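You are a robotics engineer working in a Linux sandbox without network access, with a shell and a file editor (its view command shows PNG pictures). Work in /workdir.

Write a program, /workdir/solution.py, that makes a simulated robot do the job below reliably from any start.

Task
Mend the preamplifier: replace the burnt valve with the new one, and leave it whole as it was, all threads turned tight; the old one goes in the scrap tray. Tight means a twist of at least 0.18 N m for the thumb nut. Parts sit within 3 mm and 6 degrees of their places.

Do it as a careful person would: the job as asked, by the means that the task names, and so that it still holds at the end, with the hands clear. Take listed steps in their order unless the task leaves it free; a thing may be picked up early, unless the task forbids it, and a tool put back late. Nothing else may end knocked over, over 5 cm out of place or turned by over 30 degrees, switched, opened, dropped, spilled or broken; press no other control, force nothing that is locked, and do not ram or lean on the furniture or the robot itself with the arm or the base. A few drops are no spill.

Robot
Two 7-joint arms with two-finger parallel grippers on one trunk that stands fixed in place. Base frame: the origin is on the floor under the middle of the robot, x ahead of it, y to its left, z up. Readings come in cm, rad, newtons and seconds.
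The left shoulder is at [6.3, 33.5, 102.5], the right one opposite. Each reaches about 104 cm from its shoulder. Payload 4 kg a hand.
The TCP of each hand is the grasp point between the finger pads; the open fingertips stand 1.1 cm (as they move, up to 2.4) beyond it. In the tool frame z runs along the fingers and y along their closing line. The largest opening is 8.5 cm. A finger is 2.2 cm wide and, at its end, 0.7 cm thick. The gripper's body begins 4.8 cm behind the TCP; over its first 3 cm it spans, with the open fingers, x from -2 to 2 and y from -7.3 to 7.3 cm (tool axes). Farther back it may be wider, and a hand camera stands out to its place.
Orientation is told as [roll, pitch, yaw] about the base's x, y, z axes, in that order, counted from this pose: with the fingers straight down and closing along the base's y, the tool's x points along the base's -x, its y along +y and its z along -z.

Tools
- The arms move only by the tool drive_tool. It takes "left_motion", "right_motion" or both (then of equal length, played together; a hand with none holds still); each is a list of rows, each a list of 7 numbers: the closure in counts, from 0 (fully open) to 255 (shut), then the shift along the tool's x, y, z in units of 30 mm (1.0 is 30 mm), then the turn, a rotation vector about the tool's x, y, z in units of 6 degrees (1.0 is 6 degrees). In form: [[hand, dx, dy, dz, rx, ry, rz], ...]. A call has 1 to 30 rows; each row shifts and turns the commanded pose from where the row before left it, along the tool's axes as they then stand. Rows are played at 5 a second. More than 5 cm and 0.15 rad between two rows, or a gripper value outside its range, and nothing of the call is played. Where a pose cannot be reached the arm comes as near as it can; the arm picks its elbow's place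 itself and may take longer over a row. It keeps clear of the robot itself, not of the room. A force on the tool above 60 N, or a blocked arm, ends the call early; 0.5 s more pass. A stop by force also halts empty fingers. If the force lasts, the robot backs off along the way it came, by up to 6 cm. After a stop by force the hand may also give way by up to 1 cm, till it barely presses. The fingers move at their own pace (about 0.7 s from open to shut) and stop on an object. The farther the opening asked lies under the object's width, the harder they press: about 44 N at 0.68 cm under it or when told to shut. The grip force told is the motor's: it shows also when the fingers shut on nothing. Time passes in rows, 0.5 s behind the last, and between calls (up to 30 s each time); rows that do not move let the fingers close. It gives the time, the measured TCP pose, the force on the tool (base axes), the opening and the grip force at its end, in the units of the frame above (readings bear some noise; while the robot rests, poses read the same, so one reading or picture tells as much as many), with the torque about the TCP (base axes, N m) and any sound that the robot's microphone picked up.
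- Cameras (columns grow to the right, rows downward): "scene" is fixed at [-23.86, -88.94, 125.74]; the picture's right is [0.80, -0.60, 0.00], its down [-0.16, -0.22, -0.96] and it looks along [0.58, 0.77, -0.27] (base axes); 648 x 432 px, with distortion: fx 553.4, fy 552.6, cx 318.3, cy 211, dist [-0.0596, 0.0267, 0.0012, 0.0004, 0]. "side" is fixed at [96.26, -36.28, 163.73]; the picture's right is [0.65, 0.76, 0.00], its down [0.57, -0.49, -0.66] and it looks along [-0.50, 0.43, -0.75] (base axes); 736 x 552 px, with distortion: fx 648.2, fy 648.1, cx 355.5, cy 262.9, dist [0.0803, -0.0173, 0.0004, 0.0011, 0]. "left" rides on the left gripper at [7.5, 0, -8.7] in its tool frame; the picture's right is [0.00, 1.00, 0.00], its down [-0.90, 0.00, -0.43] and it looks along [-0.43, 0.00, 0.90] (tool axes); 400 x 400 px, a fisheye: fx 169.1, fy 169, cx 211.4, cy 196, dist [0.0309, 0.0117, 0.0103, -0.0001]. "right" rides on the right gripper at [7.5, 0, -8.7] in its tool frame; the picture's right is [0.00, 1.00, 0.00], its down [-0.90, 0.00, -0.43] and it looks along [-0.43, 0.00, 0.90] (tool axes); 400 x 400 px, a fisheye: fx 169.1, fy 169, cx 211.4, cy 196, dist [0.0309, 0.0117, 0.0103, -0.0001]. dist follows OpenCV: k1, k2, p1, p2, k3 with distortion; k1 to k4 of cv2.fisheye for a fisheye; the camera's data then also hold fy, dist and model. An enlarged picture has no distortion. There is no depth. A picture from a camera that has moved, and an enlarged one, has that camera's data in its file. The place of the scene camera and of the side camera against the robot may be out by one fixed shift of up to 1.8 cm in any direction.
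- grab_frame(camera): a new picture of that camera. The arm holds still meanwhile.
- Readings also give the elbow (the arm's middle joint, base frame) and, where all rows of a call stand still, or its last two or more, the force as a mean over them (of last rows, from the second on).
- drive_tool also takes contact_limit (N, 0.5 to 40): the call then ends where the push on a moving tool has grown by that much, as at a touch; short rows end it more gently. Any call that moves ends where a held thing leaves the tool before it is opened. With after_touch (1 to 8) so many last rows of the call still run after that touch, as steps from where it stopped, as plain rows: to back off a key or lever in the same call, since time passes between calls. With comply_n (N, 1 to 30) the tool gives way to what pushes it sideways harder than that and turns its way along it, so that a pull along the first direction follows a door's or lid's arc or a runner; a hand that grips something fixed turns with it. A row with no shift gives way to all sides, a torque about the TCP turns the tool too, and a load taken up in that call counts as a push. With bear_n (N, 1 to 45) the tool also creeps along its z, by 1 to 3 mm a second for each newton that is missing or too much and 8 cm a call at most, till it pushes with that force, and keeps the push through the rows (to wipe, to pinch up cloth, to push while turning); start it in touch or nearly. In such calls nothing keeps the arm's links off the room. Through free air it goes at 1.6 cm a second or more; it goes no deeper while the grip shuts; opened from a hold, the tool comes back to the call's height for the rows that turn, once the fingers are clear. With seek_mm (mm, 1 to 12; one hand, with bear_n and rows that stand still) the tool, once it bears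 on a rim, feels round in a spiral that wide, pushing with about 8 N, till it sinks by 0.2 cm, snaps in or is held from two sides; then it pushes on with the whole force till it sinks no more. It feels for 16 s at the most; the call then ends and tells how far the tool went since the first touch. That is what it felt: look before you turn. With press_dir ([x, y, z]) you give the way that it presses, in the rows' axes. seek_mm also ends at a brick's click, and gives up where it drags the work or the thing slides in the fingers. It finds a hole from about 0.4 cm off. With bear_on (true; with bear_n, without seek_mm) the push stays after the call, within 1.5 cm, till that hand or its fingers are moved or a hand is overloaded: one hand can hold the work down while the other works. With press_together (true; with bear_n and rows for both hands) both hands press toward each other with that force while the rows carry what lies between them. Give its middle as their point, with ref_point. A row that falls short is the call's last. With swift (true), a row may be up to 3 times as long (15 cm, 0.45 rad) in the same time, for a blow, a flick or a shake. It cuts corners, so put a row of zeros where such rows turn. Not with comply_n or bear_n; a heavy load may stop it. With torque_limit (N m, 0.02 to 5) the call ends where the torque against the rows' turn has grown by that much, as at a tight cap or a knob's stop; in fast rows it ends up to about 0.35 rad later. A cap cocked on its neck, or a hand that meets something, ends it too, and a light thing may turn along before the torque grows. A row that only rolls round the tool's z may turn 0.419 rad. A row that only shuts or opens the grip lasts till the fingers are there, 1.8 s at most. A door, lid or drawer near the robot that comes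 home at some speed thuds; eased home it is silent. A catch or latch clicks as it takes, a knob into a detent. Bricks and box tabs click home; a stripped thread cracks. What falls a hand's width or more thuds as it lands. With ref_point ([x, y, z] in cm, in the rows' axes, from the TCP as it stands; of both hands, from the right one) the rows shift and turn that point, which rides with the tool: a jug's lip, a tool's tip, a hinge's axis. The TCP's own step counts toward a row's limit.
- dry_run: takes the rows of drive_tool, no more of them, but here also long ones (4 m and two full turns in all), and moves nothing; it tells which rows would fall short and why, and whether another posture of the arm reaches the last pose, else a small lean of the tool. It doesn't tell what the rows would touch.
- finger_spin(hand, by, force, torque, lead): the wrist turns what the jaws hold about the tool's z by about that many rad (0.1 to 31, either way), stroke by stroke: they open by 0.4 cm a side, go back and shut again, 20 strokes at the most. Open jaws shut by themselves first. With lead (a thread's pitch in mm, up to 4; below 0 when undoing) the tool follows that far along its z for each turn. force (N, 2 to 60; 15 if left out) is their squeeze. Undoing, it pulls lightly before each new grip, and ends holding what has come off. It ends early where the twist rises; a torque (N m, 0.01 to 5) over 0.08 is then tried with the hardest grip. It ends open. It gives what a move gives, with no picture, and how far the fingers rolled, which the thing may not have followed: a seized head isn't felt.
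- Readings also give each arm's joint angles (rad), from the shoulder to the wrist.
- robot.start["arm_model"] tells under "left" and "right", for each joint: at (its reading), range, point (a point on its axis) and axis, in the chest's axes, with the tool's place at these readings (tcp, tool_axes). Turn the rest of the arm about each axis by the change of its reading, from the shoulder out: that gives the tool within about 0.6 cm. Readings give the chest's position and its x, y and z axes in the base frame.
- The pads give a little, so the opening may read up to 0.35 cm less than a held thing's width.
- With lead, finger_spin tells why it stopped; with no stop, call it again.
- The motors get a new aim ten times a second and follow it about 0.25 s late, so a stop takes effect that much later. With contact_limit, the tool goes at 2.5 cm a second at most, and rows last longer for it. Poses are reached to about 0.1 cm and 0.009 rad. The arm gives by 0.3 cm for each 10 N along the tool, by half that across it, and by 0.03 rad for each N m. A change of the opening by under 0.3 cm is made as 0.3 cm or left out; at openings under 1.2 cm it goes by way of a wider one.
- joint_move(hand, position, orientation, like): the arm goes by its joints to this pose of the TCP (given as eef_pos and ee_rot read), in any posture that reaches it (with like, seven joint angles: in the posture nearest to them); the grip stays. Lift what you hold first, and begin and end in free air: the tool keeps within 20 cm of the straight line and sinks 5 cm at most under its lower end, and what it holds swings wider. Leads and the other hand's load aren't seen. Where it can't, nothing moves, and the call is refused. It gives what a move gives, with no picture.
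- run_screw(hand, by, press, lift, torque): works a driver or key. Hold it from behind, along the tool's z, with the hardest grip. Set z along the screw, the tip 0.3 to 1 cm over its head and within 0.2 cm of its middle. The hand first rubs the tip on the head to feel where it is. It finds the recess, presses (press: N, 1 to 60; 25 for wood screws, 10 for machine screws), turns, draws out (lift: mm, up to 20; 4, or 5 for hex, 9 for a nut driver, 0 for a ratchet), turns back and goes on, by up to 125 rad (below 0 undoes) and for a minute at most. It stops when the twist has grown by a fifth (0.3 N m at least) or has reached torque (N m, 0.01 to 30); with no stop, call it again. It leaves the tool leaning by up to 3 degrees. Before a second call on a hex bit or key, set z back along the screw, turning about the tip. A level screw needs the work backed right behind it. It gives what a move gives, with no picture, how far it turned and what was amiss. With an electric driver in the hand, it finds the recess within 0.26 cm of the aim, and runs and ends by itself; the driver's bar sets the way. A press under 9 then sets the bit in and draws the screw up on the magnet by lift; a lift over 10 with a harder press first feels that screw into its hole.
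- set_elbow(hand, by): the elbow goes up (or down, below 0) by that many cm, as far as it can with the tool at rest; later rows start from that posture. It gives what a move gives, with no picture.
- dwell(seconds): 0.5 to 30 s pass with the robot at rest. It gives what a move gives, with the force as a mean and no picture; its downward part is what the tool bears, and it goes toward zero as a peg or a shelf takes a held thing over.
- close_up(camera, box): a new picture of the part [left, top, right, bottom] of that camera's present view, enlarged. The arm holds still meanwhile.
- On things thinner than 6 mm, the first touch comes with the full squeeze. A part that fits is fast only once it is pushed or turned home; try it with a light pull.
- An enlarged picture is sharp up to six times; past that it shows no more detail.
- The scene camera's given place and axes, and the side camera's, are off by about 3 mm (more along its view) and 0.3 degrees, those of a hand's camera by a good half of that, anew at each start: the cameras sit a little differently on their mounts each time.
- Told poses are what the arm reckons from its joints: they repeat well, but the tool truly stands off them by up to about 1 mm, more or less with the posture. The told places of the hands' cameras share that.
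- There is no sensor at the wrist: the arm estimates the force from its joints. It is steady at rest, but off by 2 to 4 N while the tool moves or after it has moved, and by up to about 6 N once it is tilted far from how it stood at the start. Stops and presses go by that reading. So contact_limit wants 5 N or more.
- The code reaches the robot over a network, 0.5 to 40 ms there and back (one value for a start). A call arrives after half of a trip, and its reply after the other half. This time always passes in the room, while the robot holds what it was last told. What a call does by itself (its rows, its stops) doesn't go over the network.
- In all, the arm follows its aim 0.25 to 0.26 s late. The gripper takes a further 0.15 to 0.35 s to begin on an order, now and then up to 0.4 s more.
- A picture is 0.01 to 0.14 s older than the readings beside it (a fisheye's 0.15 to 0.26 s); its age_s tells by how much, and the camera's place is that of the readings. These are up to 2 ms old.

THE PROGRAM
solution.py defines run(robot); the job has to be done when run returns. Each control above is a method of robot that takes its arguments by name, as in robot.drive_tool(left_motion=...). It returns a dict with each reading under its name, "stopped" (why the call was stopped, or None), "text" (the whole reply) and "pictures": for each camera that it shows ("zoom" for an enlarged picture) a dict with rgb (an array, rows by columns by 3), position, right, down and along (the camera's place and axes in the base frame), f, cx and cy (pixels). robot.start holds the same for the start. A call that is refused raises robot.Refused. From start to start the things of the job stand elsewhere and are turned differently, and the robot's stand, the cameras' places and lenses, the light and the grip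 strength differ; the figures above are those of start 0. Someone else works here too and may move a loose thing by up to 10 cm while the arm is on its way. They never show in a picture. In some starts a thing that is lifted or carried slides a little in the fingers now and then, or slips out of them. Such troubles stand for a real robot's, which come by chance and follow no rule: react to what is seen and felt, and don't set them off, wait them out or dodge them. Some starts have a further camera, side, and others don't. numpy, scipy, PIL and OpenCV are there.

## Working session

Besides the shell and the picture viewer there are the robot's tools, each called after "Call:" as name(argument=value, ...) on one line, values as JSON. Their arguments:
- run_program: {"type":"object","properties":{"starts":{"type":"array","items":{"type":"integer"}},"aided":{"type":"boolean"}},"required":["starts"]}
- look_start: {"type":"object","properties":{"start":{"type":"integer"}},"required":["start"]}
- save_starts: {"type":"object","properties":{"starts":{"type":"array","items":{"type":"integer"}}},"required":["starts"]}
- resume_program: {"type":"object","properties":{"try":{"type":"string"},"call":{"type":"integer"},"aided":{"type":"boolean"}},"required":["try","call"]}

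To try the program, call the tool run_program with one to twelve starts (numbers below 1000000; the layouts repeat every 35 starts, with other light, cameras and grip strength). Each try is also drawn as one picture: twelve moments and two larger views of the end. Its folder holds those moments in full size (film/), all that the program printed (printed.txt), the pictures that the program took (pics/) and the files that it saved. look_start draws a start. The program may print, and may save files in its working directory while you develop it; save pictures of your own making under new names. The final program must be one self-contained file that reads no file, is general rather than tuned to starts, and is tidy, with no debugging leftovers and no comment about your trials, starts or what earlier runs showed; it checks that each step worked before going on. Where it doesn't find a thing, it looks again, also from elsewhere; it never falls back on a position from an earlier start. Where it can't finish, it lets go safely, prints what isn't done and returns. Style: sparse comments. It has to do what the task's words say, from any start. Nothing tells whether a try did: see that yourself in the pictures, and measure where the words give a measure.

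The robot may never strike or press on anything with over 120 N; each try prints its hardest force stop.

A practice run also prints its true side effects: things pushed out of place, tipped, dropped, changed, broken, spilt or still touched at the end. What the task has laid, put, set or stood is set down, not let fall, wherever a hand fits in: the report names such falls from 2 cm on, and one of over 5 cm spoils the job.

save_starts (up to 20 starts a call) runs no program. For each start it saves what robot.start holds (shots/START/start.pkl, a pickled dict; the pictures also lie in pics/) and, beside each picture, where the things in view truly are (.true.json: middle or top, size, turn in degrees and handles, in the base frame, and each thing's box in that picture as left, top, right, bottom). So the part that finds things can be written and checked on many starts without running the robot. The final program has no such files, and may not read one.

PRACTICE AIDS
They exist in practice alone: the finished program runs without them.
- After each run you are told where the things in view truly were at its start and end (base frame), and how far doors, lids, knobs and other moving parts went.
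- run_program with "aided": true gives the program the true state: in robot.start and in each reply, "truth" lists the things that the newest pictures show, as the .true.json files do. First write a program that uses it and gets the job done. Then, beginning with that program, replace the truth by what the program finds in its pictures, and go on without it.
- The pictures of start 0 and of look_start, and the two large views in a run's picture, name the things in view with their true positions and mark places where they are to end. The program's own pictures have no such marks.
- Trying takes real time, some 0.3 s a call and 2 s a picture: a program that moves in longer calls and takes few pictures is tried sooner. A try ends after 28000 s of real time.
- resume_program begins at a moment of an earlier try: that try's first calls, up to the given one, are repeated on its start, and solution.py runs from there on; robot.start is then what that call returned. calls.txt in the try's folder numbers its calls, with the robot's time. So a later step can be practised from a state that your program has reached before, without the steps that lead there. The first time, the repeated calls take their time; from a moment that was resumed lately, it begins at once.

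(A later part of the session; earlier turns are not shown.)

View /workdir/v/m.png

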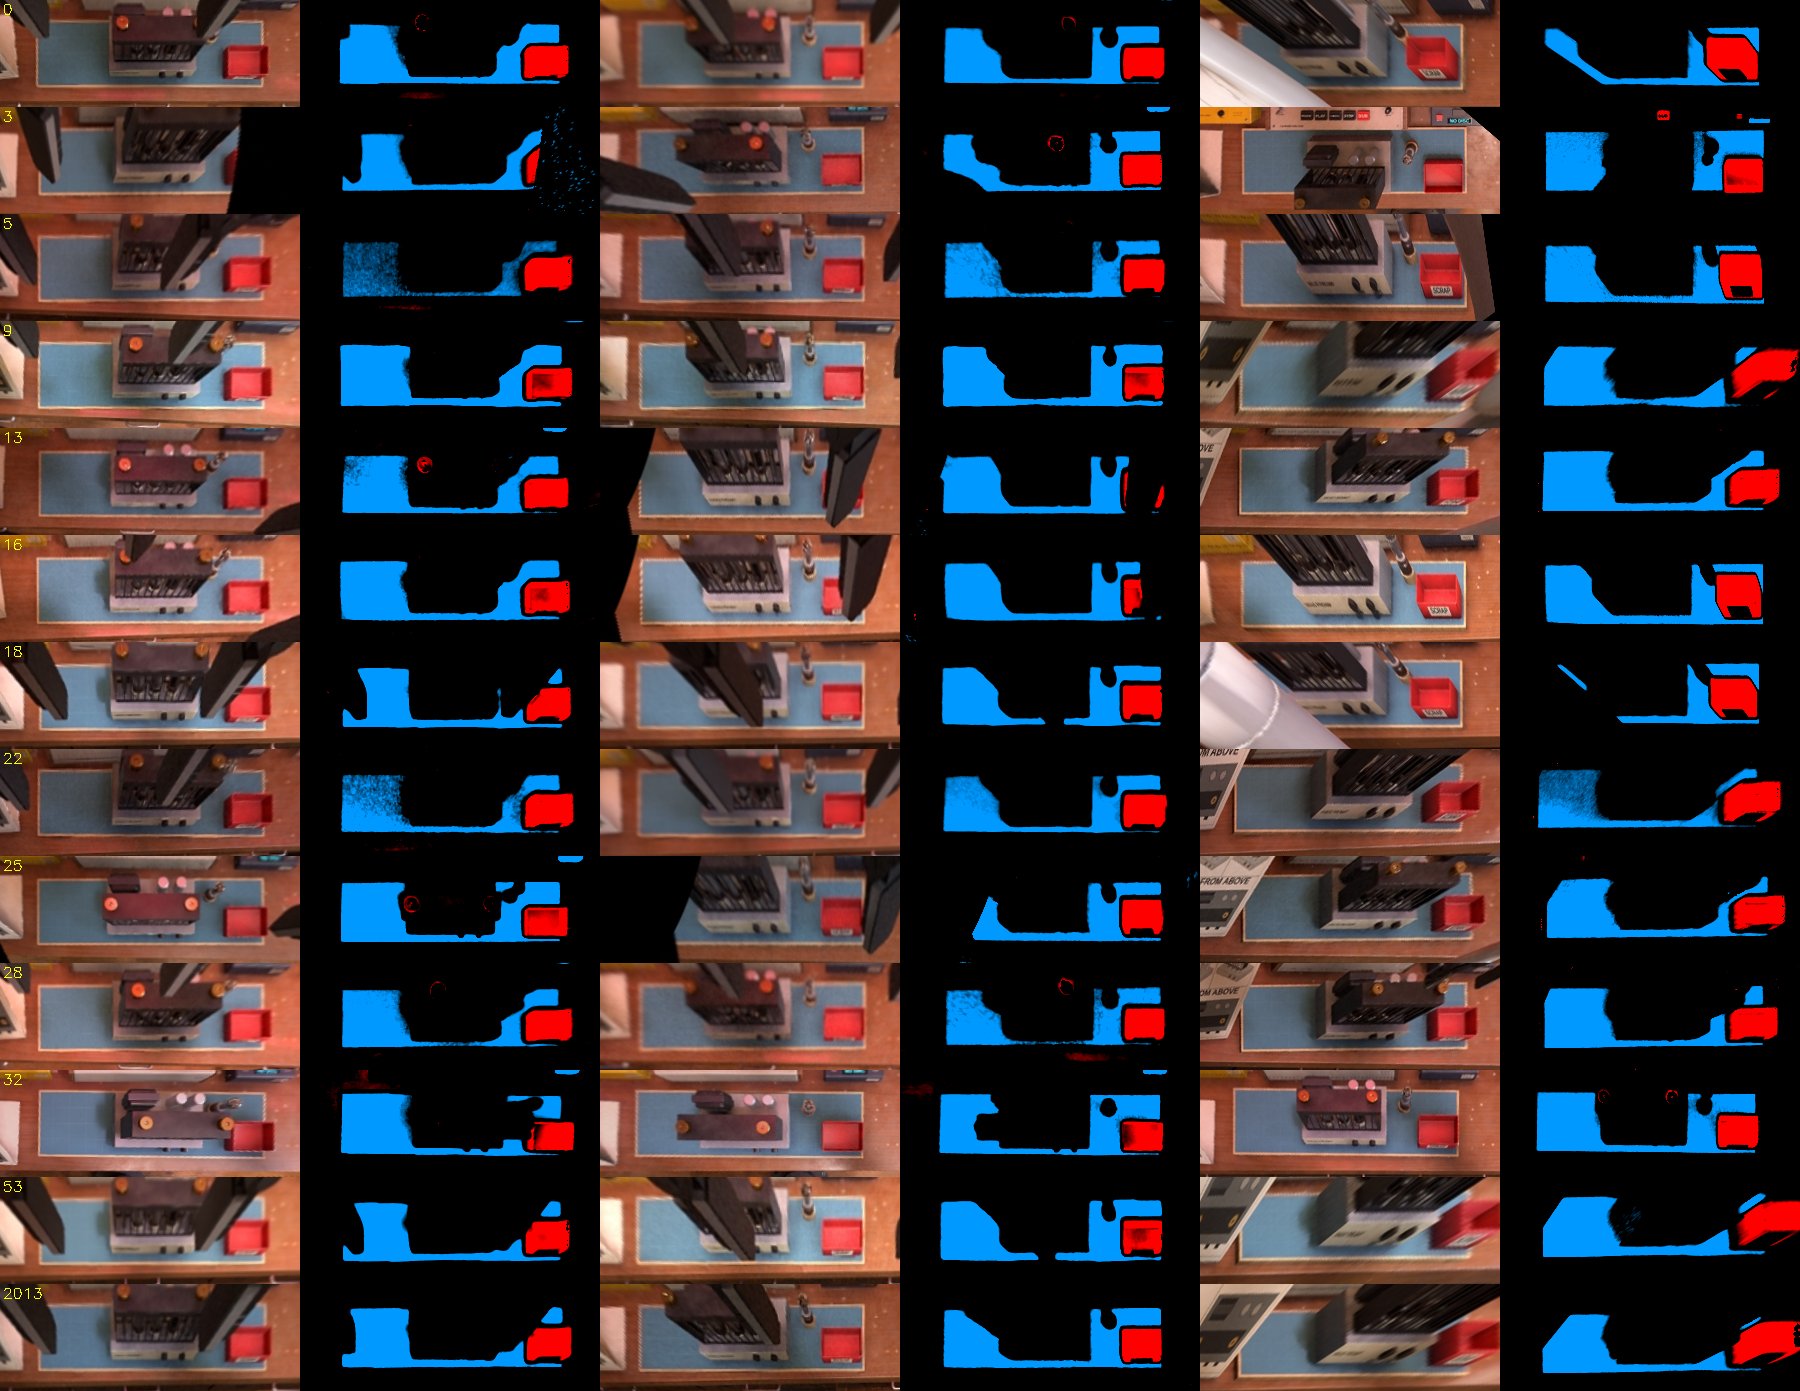

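```bash
cd /workdir; ls; cat src/10_base.py; cat src/20_view.py
```

```text
dev
dev_list.py
dev_mont.py
pics
runs
shots
solution.py
src
start0
v
"""Replace the preamplifier's burnt valve. Lengths are in cm, angles in rad, poses are 4x4 matrices."""
import itertools
import re

import cv2
import numpy as np
from scipy.optimize import least_squares
from scipy.spatial.transform import Rotation

# The amplifier's frame lies on the mat midway between the studs: x to the right, y away from the robot.
# A part's frame lies at the middle of its top.
STUD_X, STUD_TOP, DECK_TOP, SOCKET_TOP = 8.2, 14.4, 4.0, 5.3
SOCKET_X = (-4.5, 0.0, 4.5)
BOARD_Y = 1.9

UP = np.array([0.0, 0.0, 1.0])
DOWN = np.diag([-1.0, 1.0, -1.0])


class Trouble(Exception):
    """A step did not work."""


def turn(vector):
    return cv2.Rodrigues(np.asarray(vector, float))[0]


def turn_of(R):
    return Rotation.from_matrix(R).as_rotvec()


def wrap(angle):
    return (angle + np.pi) % (2 * np.pi) - np.pi


def pose(p=(0, 0, 0), R=None):
    T = np.eye(4)
    T[:3, 3] = p
    if R is not None:
        T[:3, :3] = R
    return T


def shift(x=0.0, y=0.0, z=0.0):
    return pose((x, y, z))


def yawed(angle):
    return pose(R=turn(UP * angle))


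def pitched(angle):
    return pose(R=turn((0, angle, 0)))


def yaw_of(T):
    return np.arctan2(T[1, 0] - T[0, 1], T[0, 0] + T[1, 1])


def apply(T, points):
    return np.asarray(points, float) @ T[:3, :3].T + T[:3, 3]


def gap(A, B):
    """Distance and angle between two poses."""
    return np.linalg.norm(A[:3, 3] - B[:3, 3]), np.linalg.norm(turn_of(A[:3, :3].T @ B[:3, :3]))


inv = np.linalg.inv


class View:
    """A picture with its camera; `error` is the camera's shift and turn on its mount."""

    def __init__(self, picture, error=np.zeros(6), hand=()):
        self.picture, self.rgb, self.hand = picture, picture['rgb'], hand
        axes = np.array([picture['right'], picture['down'], picture['along']], float)
        self.eye = picture['position'] + error[:3] @ axes
        self.axes = turn(error[3:]) @ axes
        self.tensors, self.clear = {}, None

    def project(self, points):
        pic = self.picture
        d = (points - self.eye) @ self.axes.T
        side = np.hypot(d[..., 0], d[..., 1]) + 1e-9
        if pic.get('model') == 'fisheye':
            angle = np.arctan2(side, d[..., 2])
            radius = angle * np.polyval([*pic['dist'][::-1], 1], np.minimum(angle, 1.4) ** 2)
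        else:
            radius = side / np.maximum(d[..., 2], 1e-3)
            if 'dist' in pic:
                radius = radius * np.polyval([*pic['dist'][1::-1], 1], np.minimum(radius, 1.5) ** 2)
        return d[..., :2] * (radius / side)[..., None] * (pic['f'], pic.get('fy', pic['f'])) + (pic['cx'], pic['cy'])

    def ray(self, pixel):
        """Direction of a pixel in an enlarged picture."""
        pic = self.picture
        d = np.array([pixel[0] - pic['cx'], pixel[1] - pic['cy'], pic['f']]) @ self.axes
        return d / np.linalg.norm(d)

    @staticmethod
    def sample(image, pixels):
        return cv2.remap(image, pixels.astype(np.float32), None, cv2.INTER_LINEAR)

    def mask(self):
        """1 where the picture shows the room, 0 where the hand is in the way."""
        if self.clear is None:
            self.clear = np.ones(self.rgb.shape[:2], np.float32)
            for corners in self.hand:
                hull = cv2.convexHull(np.clip(self.project(corners), -2e4, 2e4).astype(np.int32))
                cv2.fillConvexPoly(self.clear, hull, 0)
        return self.clear

    def colours(self, points):
        """Colours at an (n, m, 3) array of points, and whether these are in sight."""
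        pixels = self.project(points)
        return self.sample(self.rgb.astype(np.float32), pixels), self.sample(self.mask(), pixels) > 0.9

    def edge_strength(self, pixels, along, blur):
        """Contrast of edges that run in the given directions at the given pixels."""
        if blur not in self.tensors:
            r, g, b = np.log(cv2.GaussianBlur(self.rgb.astype(np.float32), (0, 0), blur) + 20).transpose(2, 0, 1)
            channels = np.dstack([(r + g + b) / 3, 0.8 * (r - b), 0.8 * (r - g)])
            gx, gy = (cv2.Scharr(channels, -1, *d, scale=2.5 * blur / 32) for d in ((1, 0), (0, 1)))
            tensor = np.dstack([(gx * gx).sum(2), (gx * gy).sum(2), (gy * gy).sum(2)])
            self.tensors[blur] = tensor * self.mask()[..., None]
        xx, xy, yy = self.sample(self.tensors[blur], pixels).transpose(2, 0, 1)
        tx, ty = (along / (np.linalg.norm(along, axis=-1, keepdims=True) + 1e-9)).transpose(2, 0, 1)
        lengthwise = np.maximum(xx * tx * tx + 2 * xy * tx * ty + yy * ty * ty, 0)
        return np.maximum(np.sqrt(np.maximum(xx + yy - lengthwise, 0)) - np.sqrt(lengthwise), 0)


def blueness(rgb):
    r, g, b = np.moveaxis(rgb, -1, 0)
    return np.clip((np.minimum(g, b) - r) / (g + 15) / 0.08, 0, 1) * (b < 1.7 * g)


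def redness(rgb):
    r, g, b = np.moveaxis(rgb, -1, 0)
    return np.clip(((r - np.maximum(g, b)) / (r + 15) - 0.5) / 0.12, 0, 1) * (g < 1.3 * b + 5)


def plane(frame, xs, ys, z=0.0):
    return apply(frame, np.stack([*np.meshgrid(xs, ys), np.full((len(ys), len(xs)), z)], -1))
```

```bash
cd /workdir; cat dev/arm.py; cat dev/e1.py; cat dev_list.py; cat dev/mont.py; ls runs dev
```

```text
import numpy as np, cv2, pickle, time
from scipy.spatial.transform import Rotation as Rot
DOWN = np.diag([-1., 1., -1.])
UP = np.array([0., 0., 1.])
class Trouble(Exception): pass
def turn(v): return cv2.Rodrigues(np.asarray(v, float))[0]
def turn_of(R): return Rot.from_matrix(R).as_rotvec()
def yawR(a): return turn(UP * a) @ DOWN
def wrap(a): return (a + np.pi) % (2 * np.pi) - np.pi

class Arm:
    def __init__(s, io, side):
        s.io, s.side, s.closure = io, side, 0
        m = io.robot.start['arm_model'][side]; chest = np.array(io.robot.start['chest position'])
        s.at=np.array(m['at']); s.lim=np.array(m['range']); s.pt=np.array(m['point'])+chest; s.ax=np.array(m['axis'])
        s.ax/=np.linalg.norm(s.ax,axis=1)[:,None]; s.tcp=np.array(m['tcp'])+chest; s.R0=np.array(m['tool_axes']).T
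        s.roll_sign=np.sign(s.ax[6]@s.R0[:,2])
    def read(s,k): return s.io.state[s.side+'_'+k]
    @property
    def p(s): return np.array(s.read('eef_pos'))
    @property
    def R(s): return Rot.from_euler('xyz', s.read('ee_rot')).as_matrix() @ DOWN
    @property
    def q(s): return np.array(s.read('joint angles'))
    def fk(s,q):
        R=np.eye(3); t=np.zeros(3); P=[];A=[]
        for a,p,d in zip(s.ax,s.pt,q-s.at):
            P.append(R@p+t); A.append(R@a)
            Q=turn(a*d); t=t+R@(p-Q@p); R=R@Q
        return R@s.tcp+t,R@s.R0,np.array(P),np.array(A)
    def ik(s,p,R,twist=0.):
        d=p-31*R[:,2]-s.pt[1]
        q=np.array([np.arctan2(d[1],d[0])*s.ax[0,2],.7,twist,1.2,0,1.2,0.]); free=[0,1,3,4,5,6]
        Rq=s.fk(q)[1]; q[6]=np.arctan2(Rq[:,1]@R[:,0],Rq[:,0]@R[:,0])*s.roll_sign
        for _ in range(40):
            pq,Rq,P,A=s.fk(q)
            e=np.r_[p-pq,30*turn_of(R@Rq.T)]
            if np.abs(e).max()<.02: return wrap(q)
            J=np.hstack([np.cross(A,pq-P),30*A]).T[:,free]
            q[free]+=np.clip(np.linalg.solve(J.T@J+.5*np.eye(6),J.T@e),-.3,.3)
        return None
    def drive(s,rows,show=False,**k):
        rows=[[s.closure,*map(float,r)] for r in rows]
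        for i in range(0,len(rows),30):
            r=s.io.call('drive_tool',show,**{s.side+'_motion':rows[i:i+30]},**k)
            if r['stopped']: break
        return r
    def rows(s,p,R,step):
        p0,R0=s.p,s.R
        D=R0.T@R; roll=np.arctan2(D[1,0]-D[0,1],D[0,0]+D[1,1])
        q=s.ik(p,R)
        if q is not None and abs(roll)>.3: roll+=2*np.pi*round(((q[6]-s.q[6])*s.roll_sign-roll)/(2*np.pi))
        swing=turn_of(D@turn(-UP*roll))
        n=int(max(1,np.ceil(np.linalg.norm(p-p0)/step),np.ceil((abs(roll)+np.linalg.norm(swing))/.14)))
        Rs=[R0@turn(swing*i/n)@turn(UP*roll*i/n) for i in range(n+1)]
        return [[*(a.T@(p-p0)/n/3),*(np.degrees(turn_of(a.T@b))/6)] for a,b in zip(Rs,Rs[1:])]
    def go(s,p=None,R=None,grip=None,step=3.,show=False,hold=0,**k):
        p=s.p if p is None else np.array(p,float); R=s.R if R is None else R
        if grip is not None: s.closure=grip
        r=s.drive(s.rows(p,R,step)+[[0]*6]*hold,show,**k)
        if not k and (np.linalg.norm(s.p-p)>.6 or np.linalg.norm(turn_of(s.R.T@R))>.05): raise Trouble('not there '+r['text'])
        return r
    def settle(s,p,R,n=4,show=False):
        for _ in range(n):
            if show: print('   err mm',np.round(10*(s.p-p),2),np.round(1000*turn_of(s.R@R.T)))
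            if np.linalg.norm(s.p-p)<.025 and np.linalg.norm(turn_of(s.R.T@R))<.002: break
            s.go(p,R)
    def jaws(s,g,show=False):
        s.closure=g; return s.drive([[0]*6],show)
    def jm(s,p,R,show=False):
        p=np.array(p,float)
        return s.io.call('joint_move',show,hand=s.side,position=p.tolist(),orientation=Rot.from_matrix(R@DOWN).as_euler('xyz').tolist(),like=s.ik(p,R).tolist())
    def zoom(s,pt,half,name):
        p,R=s.p,s.R; c=p+R@[7.5,0,-8.7]; A=np.array([R@[0,1,0],R@[-.9026,0,-.4305],R@[-.4305,0,.9026]])
        d=A@(np.array(pt)-c); th=np.arctan2(np.hypot(*d[:2]),d[2]); uv=d[:2]/np.hypot(*d[:2])*th*169+[211,196]
        z=s.io.call('close_up',camera=s.side,box=np.clip([*(uv-half),*(uv+half)],0,400).astype(int).tolist())['pictures']['zoom']
        z['tool']=(p,R); z['truth']=s.io.truth
        cv2.imwrite(name+'.png',z['rgb'][...,::-1]); pickle.dump(z,open(name+'.pkl','wb')); return z
class IO:
    def __init__(s,robot):
        s.robot=robot; s.state=dict(robot.start); s.truth=robot.start.get('truth')
        if 'left_eef_pos' not in s.state: s.call('dwell',seconds=.5)
    def call(s,name,show=False,**k):
        r=getattr(s.robot,name)(**k); s.state.update(r)
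        if 'truth' in r: s.truth=r['truth']
        h=k.get('hand') or ('left' if 'left_motion' in k else 'right')
        if show: print('>>',name,{a:b for a,b in k.items() if 'motion' not in a and a!='like'},' | '.join(l for l in r['text'].split('\n') if not l.startswith(('chest','head',h+' joints allow',h+'_elbow',{'left':'right_','right':'left_'}[h]))).replace(h+'_','').replace(', ',','))
        return r
    def thing(s,name): return [(t['centre'],t['yaw'],t['tilt'],t['foot_top_z']) for t in s.truth if t['name']==name and 'centre' in t]
def hand_axes(heading, lean=0.):
    c,s=np.cos(heading),np.sin(heading)
    return np.array([[c,s,0],[s,-c,0],[0,0,-1.]]).T @ turn([0,lean,0])
def fz(io,cam,pt,half,name):
    if not hasattr(io,'cams'): io.cams={c:io.call('grab_frame',camera=c)['pictures'][c] for c in('scene','side')}
    P=io.cams[cam]
    d=np.array([P['right'],P['down'],P['along']])@(np.array(pt)-P['position']); uv=d[:2]/d[2]*P['f']+[P['cx'],P['cy']]
    z=io.call('close_up',camera=cam,box=np.array([*(uv-half),*(uv+half)]).clip(0,[P['rgb'].shape[1],P['rgb'].shape[0]]*2).astype(int).tolist())['pictures']['zoom']
    z['truth']=io.truth; z['state']={k:v for k,v in io.state.items() if 'eef' in k or 'ee_rot' in k}
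    cv2.imwrite(name+'.png',z['rgb'][...,::-1]); pickle.dump(z,open(name+'.pkl','wb'))
def run(robot):
    io=IO(robot); a=Arm(io,'left')
    def sh(r): print({k:v for k,v in r.items() if k in('stopped','heard','fingers rolled','strokes','left_ft_torque','left_force','left_gripper_width')},a.read('ee_rot'),io.thing('thumb nut')[0],io.thing('preamplifier chassis')[0][:2])
    for t in(.5,.5,.8):
        sh(io.call('finger_spin',hand='left',by=12,force=20,lead=1.0,torque=t))
    a.jaws(255)
    for i in range(10):
        sh(a.drive([[0,0,0,0,0,np.degrees(.1)/6]]*2))
    for i in range(14):
        sh(a.drive([[0,0,0,0,0,-np.degrees(.08)/6]]))
import pickle,json,glob,numpy as np
def things(i):
    th={}
    for f in glob.glob(f'shots/{i}/pics/*.true.json'):
        for t in json.load(open(f))['things']:
            if 'centre' in t and ('size' in t or (t['name'],tuple(t['centre'])) not in th): th[(t['name'],tuple(t['centre']))]=t
    return th
if __name__=='__main__':
  for i in range(35):
    s=pickle.load(open(f'shots/{i}/start.pkl','rb'))
    th=things(i)
    ch=[t for k,t in th.items() if k[0]=='preamplifier chassis'][0]
    c=np.array(ch['centre']); a=np.radians(ch['yaw']); R=np.array([[np.cos(a),-np.sin(a)],[np.sin(a),np.cos(a)]])
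    print(i,ch['centre'],ch['yaw'],ch['size'],'L',np.round(s['left_eef_pos']),'R',np.round(s['right_eef_pos']),round(s['chest position'][2]), ' '.join(k+str(np.round(p['position']).astype(int).tolist())+'f%d'%p['f'] for k,p in s['pictures'].items() if k in('scene','side')).replace(', ',','))
    print('     ',' '.join(k[0].split()[0][:5]+str(np.round((np.array(k[1])-c)[:2]@R,1).tolist()).replace(' ','') for k in sorted(th) if 'pream' not in k[0] and 'cage' not in k[0] and 'nut' not in k[0]))
import sys,cv2,numpy as np
# usage: mont.py out cols size files...
out,cols,size=sys.argv[1],int(sys.argv[2]),int(sys.argv[3]); ims=[]
for f in sys.argv[4:]:
    im=cv2.imread(f); s=size/max(im.shape[:2]); im=cv2.resize(im,None,fx=s,fy=s,interpolation=cv2.INTER_CUBIC if s>1 else cv2.INTER_AREA)
    cv2.putText(im,f.split('/')[-1][:-4],(3,14),0,.5,(0,255,255),1); ims.append(im)
H=max(i.shape[0] for i in ims); W=max(i.shape[1] for i in ims)
rows=-(-len(ims)//cols); M=np.zeros((H*rows,W*cols,3),np.uint8)
for k,im in enumerate(ims): M[k//cols*H:k//cols*H+im.shape[0],k%cols*W:k%cols*W+im.shape[1]]=im
cv2.imwrite(out,M)
dev:
arm.py
base0.py
e1.py
kin.py
mont.py
pr.py
t1.py
t2.py
t3.py

runs:
002_start1
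004_start4
005_start0
006_start0
007_start0
008_start0
009_start0
010_start0
012_start0
013_start0
014_start0
015_start0
016_start0
017_start0
```

View /workdir/start0/pics/000_side.png

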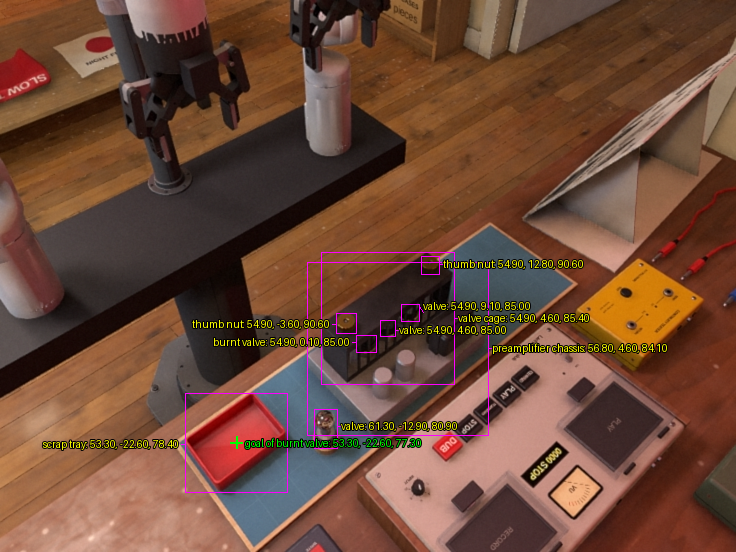

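View /workdir/start0/pics/000_scene.png

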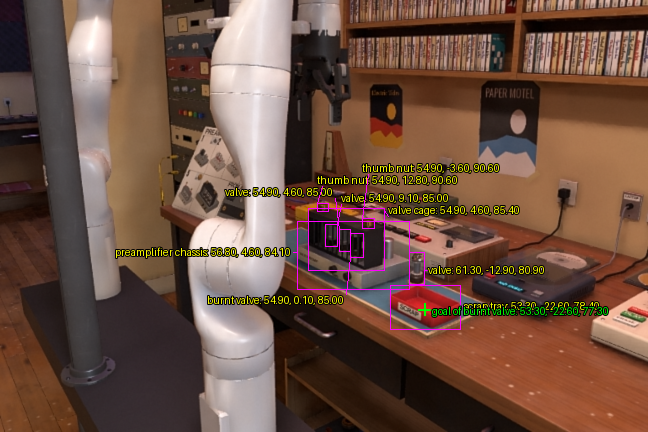

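```bash
cd /workdir; ls runs/00[579]_start0/*.png runs/01[02]_start0/*.png; python dev/mont.py v/m.png 4 400 runs/009_start0/*.png; python dev/mont.py v/m2.png 4 400 runs/010_start0/*.png
```

```text
runs/005_start0/film.png
runs/005_start0/nut1.png
runs/005_start0/nut1w.png
runs/005_start0/nut2.png
runs/005_start0/nut3.png
runs/005_start0/nut4_0.png
runs/005_start0/nut4_1.png
runs/005_start0/nut4_2.png
runs/007_start0/a_off.png
runs/007_start0/b_parked.png
runs/007_start0/c_stud.png
runs/007_start0/d_nut.png
runs/007_start0/film.png
runs/009_start0/e_cage.png
runs/009_start0/f_cage.png
runs/009_start0/f_cage2.png
runs/009_start0/f_cage3.png
runs/009_start0/film.png
runs/009_start0/g_cage.png
runs/009_start0/h_bar.png
runs/009_start0/h_bar2.png
runs/009_start0/h_bar3.png
runs/009_start0/h_bar4.png
runs/009_start0/i_bar.png
runs/009_start0/j_scene.png
runs/009_start0/j_side.png
runs/010_start0/a_bar.png
runs/010_start0/a_scene.png
runs/010_start0/b_bar.png
runs/010_start0/b_side.png
runs/010_start0/c_valves.png
runs/010_start0/c_valves2.png
runs/010_start0/d_grip.png
runs/010_start0/d_scene.png
runs/010_start0/e_grip.png
runs/010_start0/e_scene.png
runs/010_start0/f_scene.png
runs/010_start0/f_side.png
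runs/010_start0/f_socket.png
runs/010_start0/film.png
runs/010_start0/g_socket.png
runs/010_start0/g_socket2.png
runs/012_start0/a_tray.png
runs/012_start0/b_tray.png
runs/012_start0/c_new.png
runs/012_start0/d_new.png
runs/012_start0/e_new.png
runs/012_start0/f_new.png
runs/012_start0/f_scene.png
runs/012_start0/film.png
```

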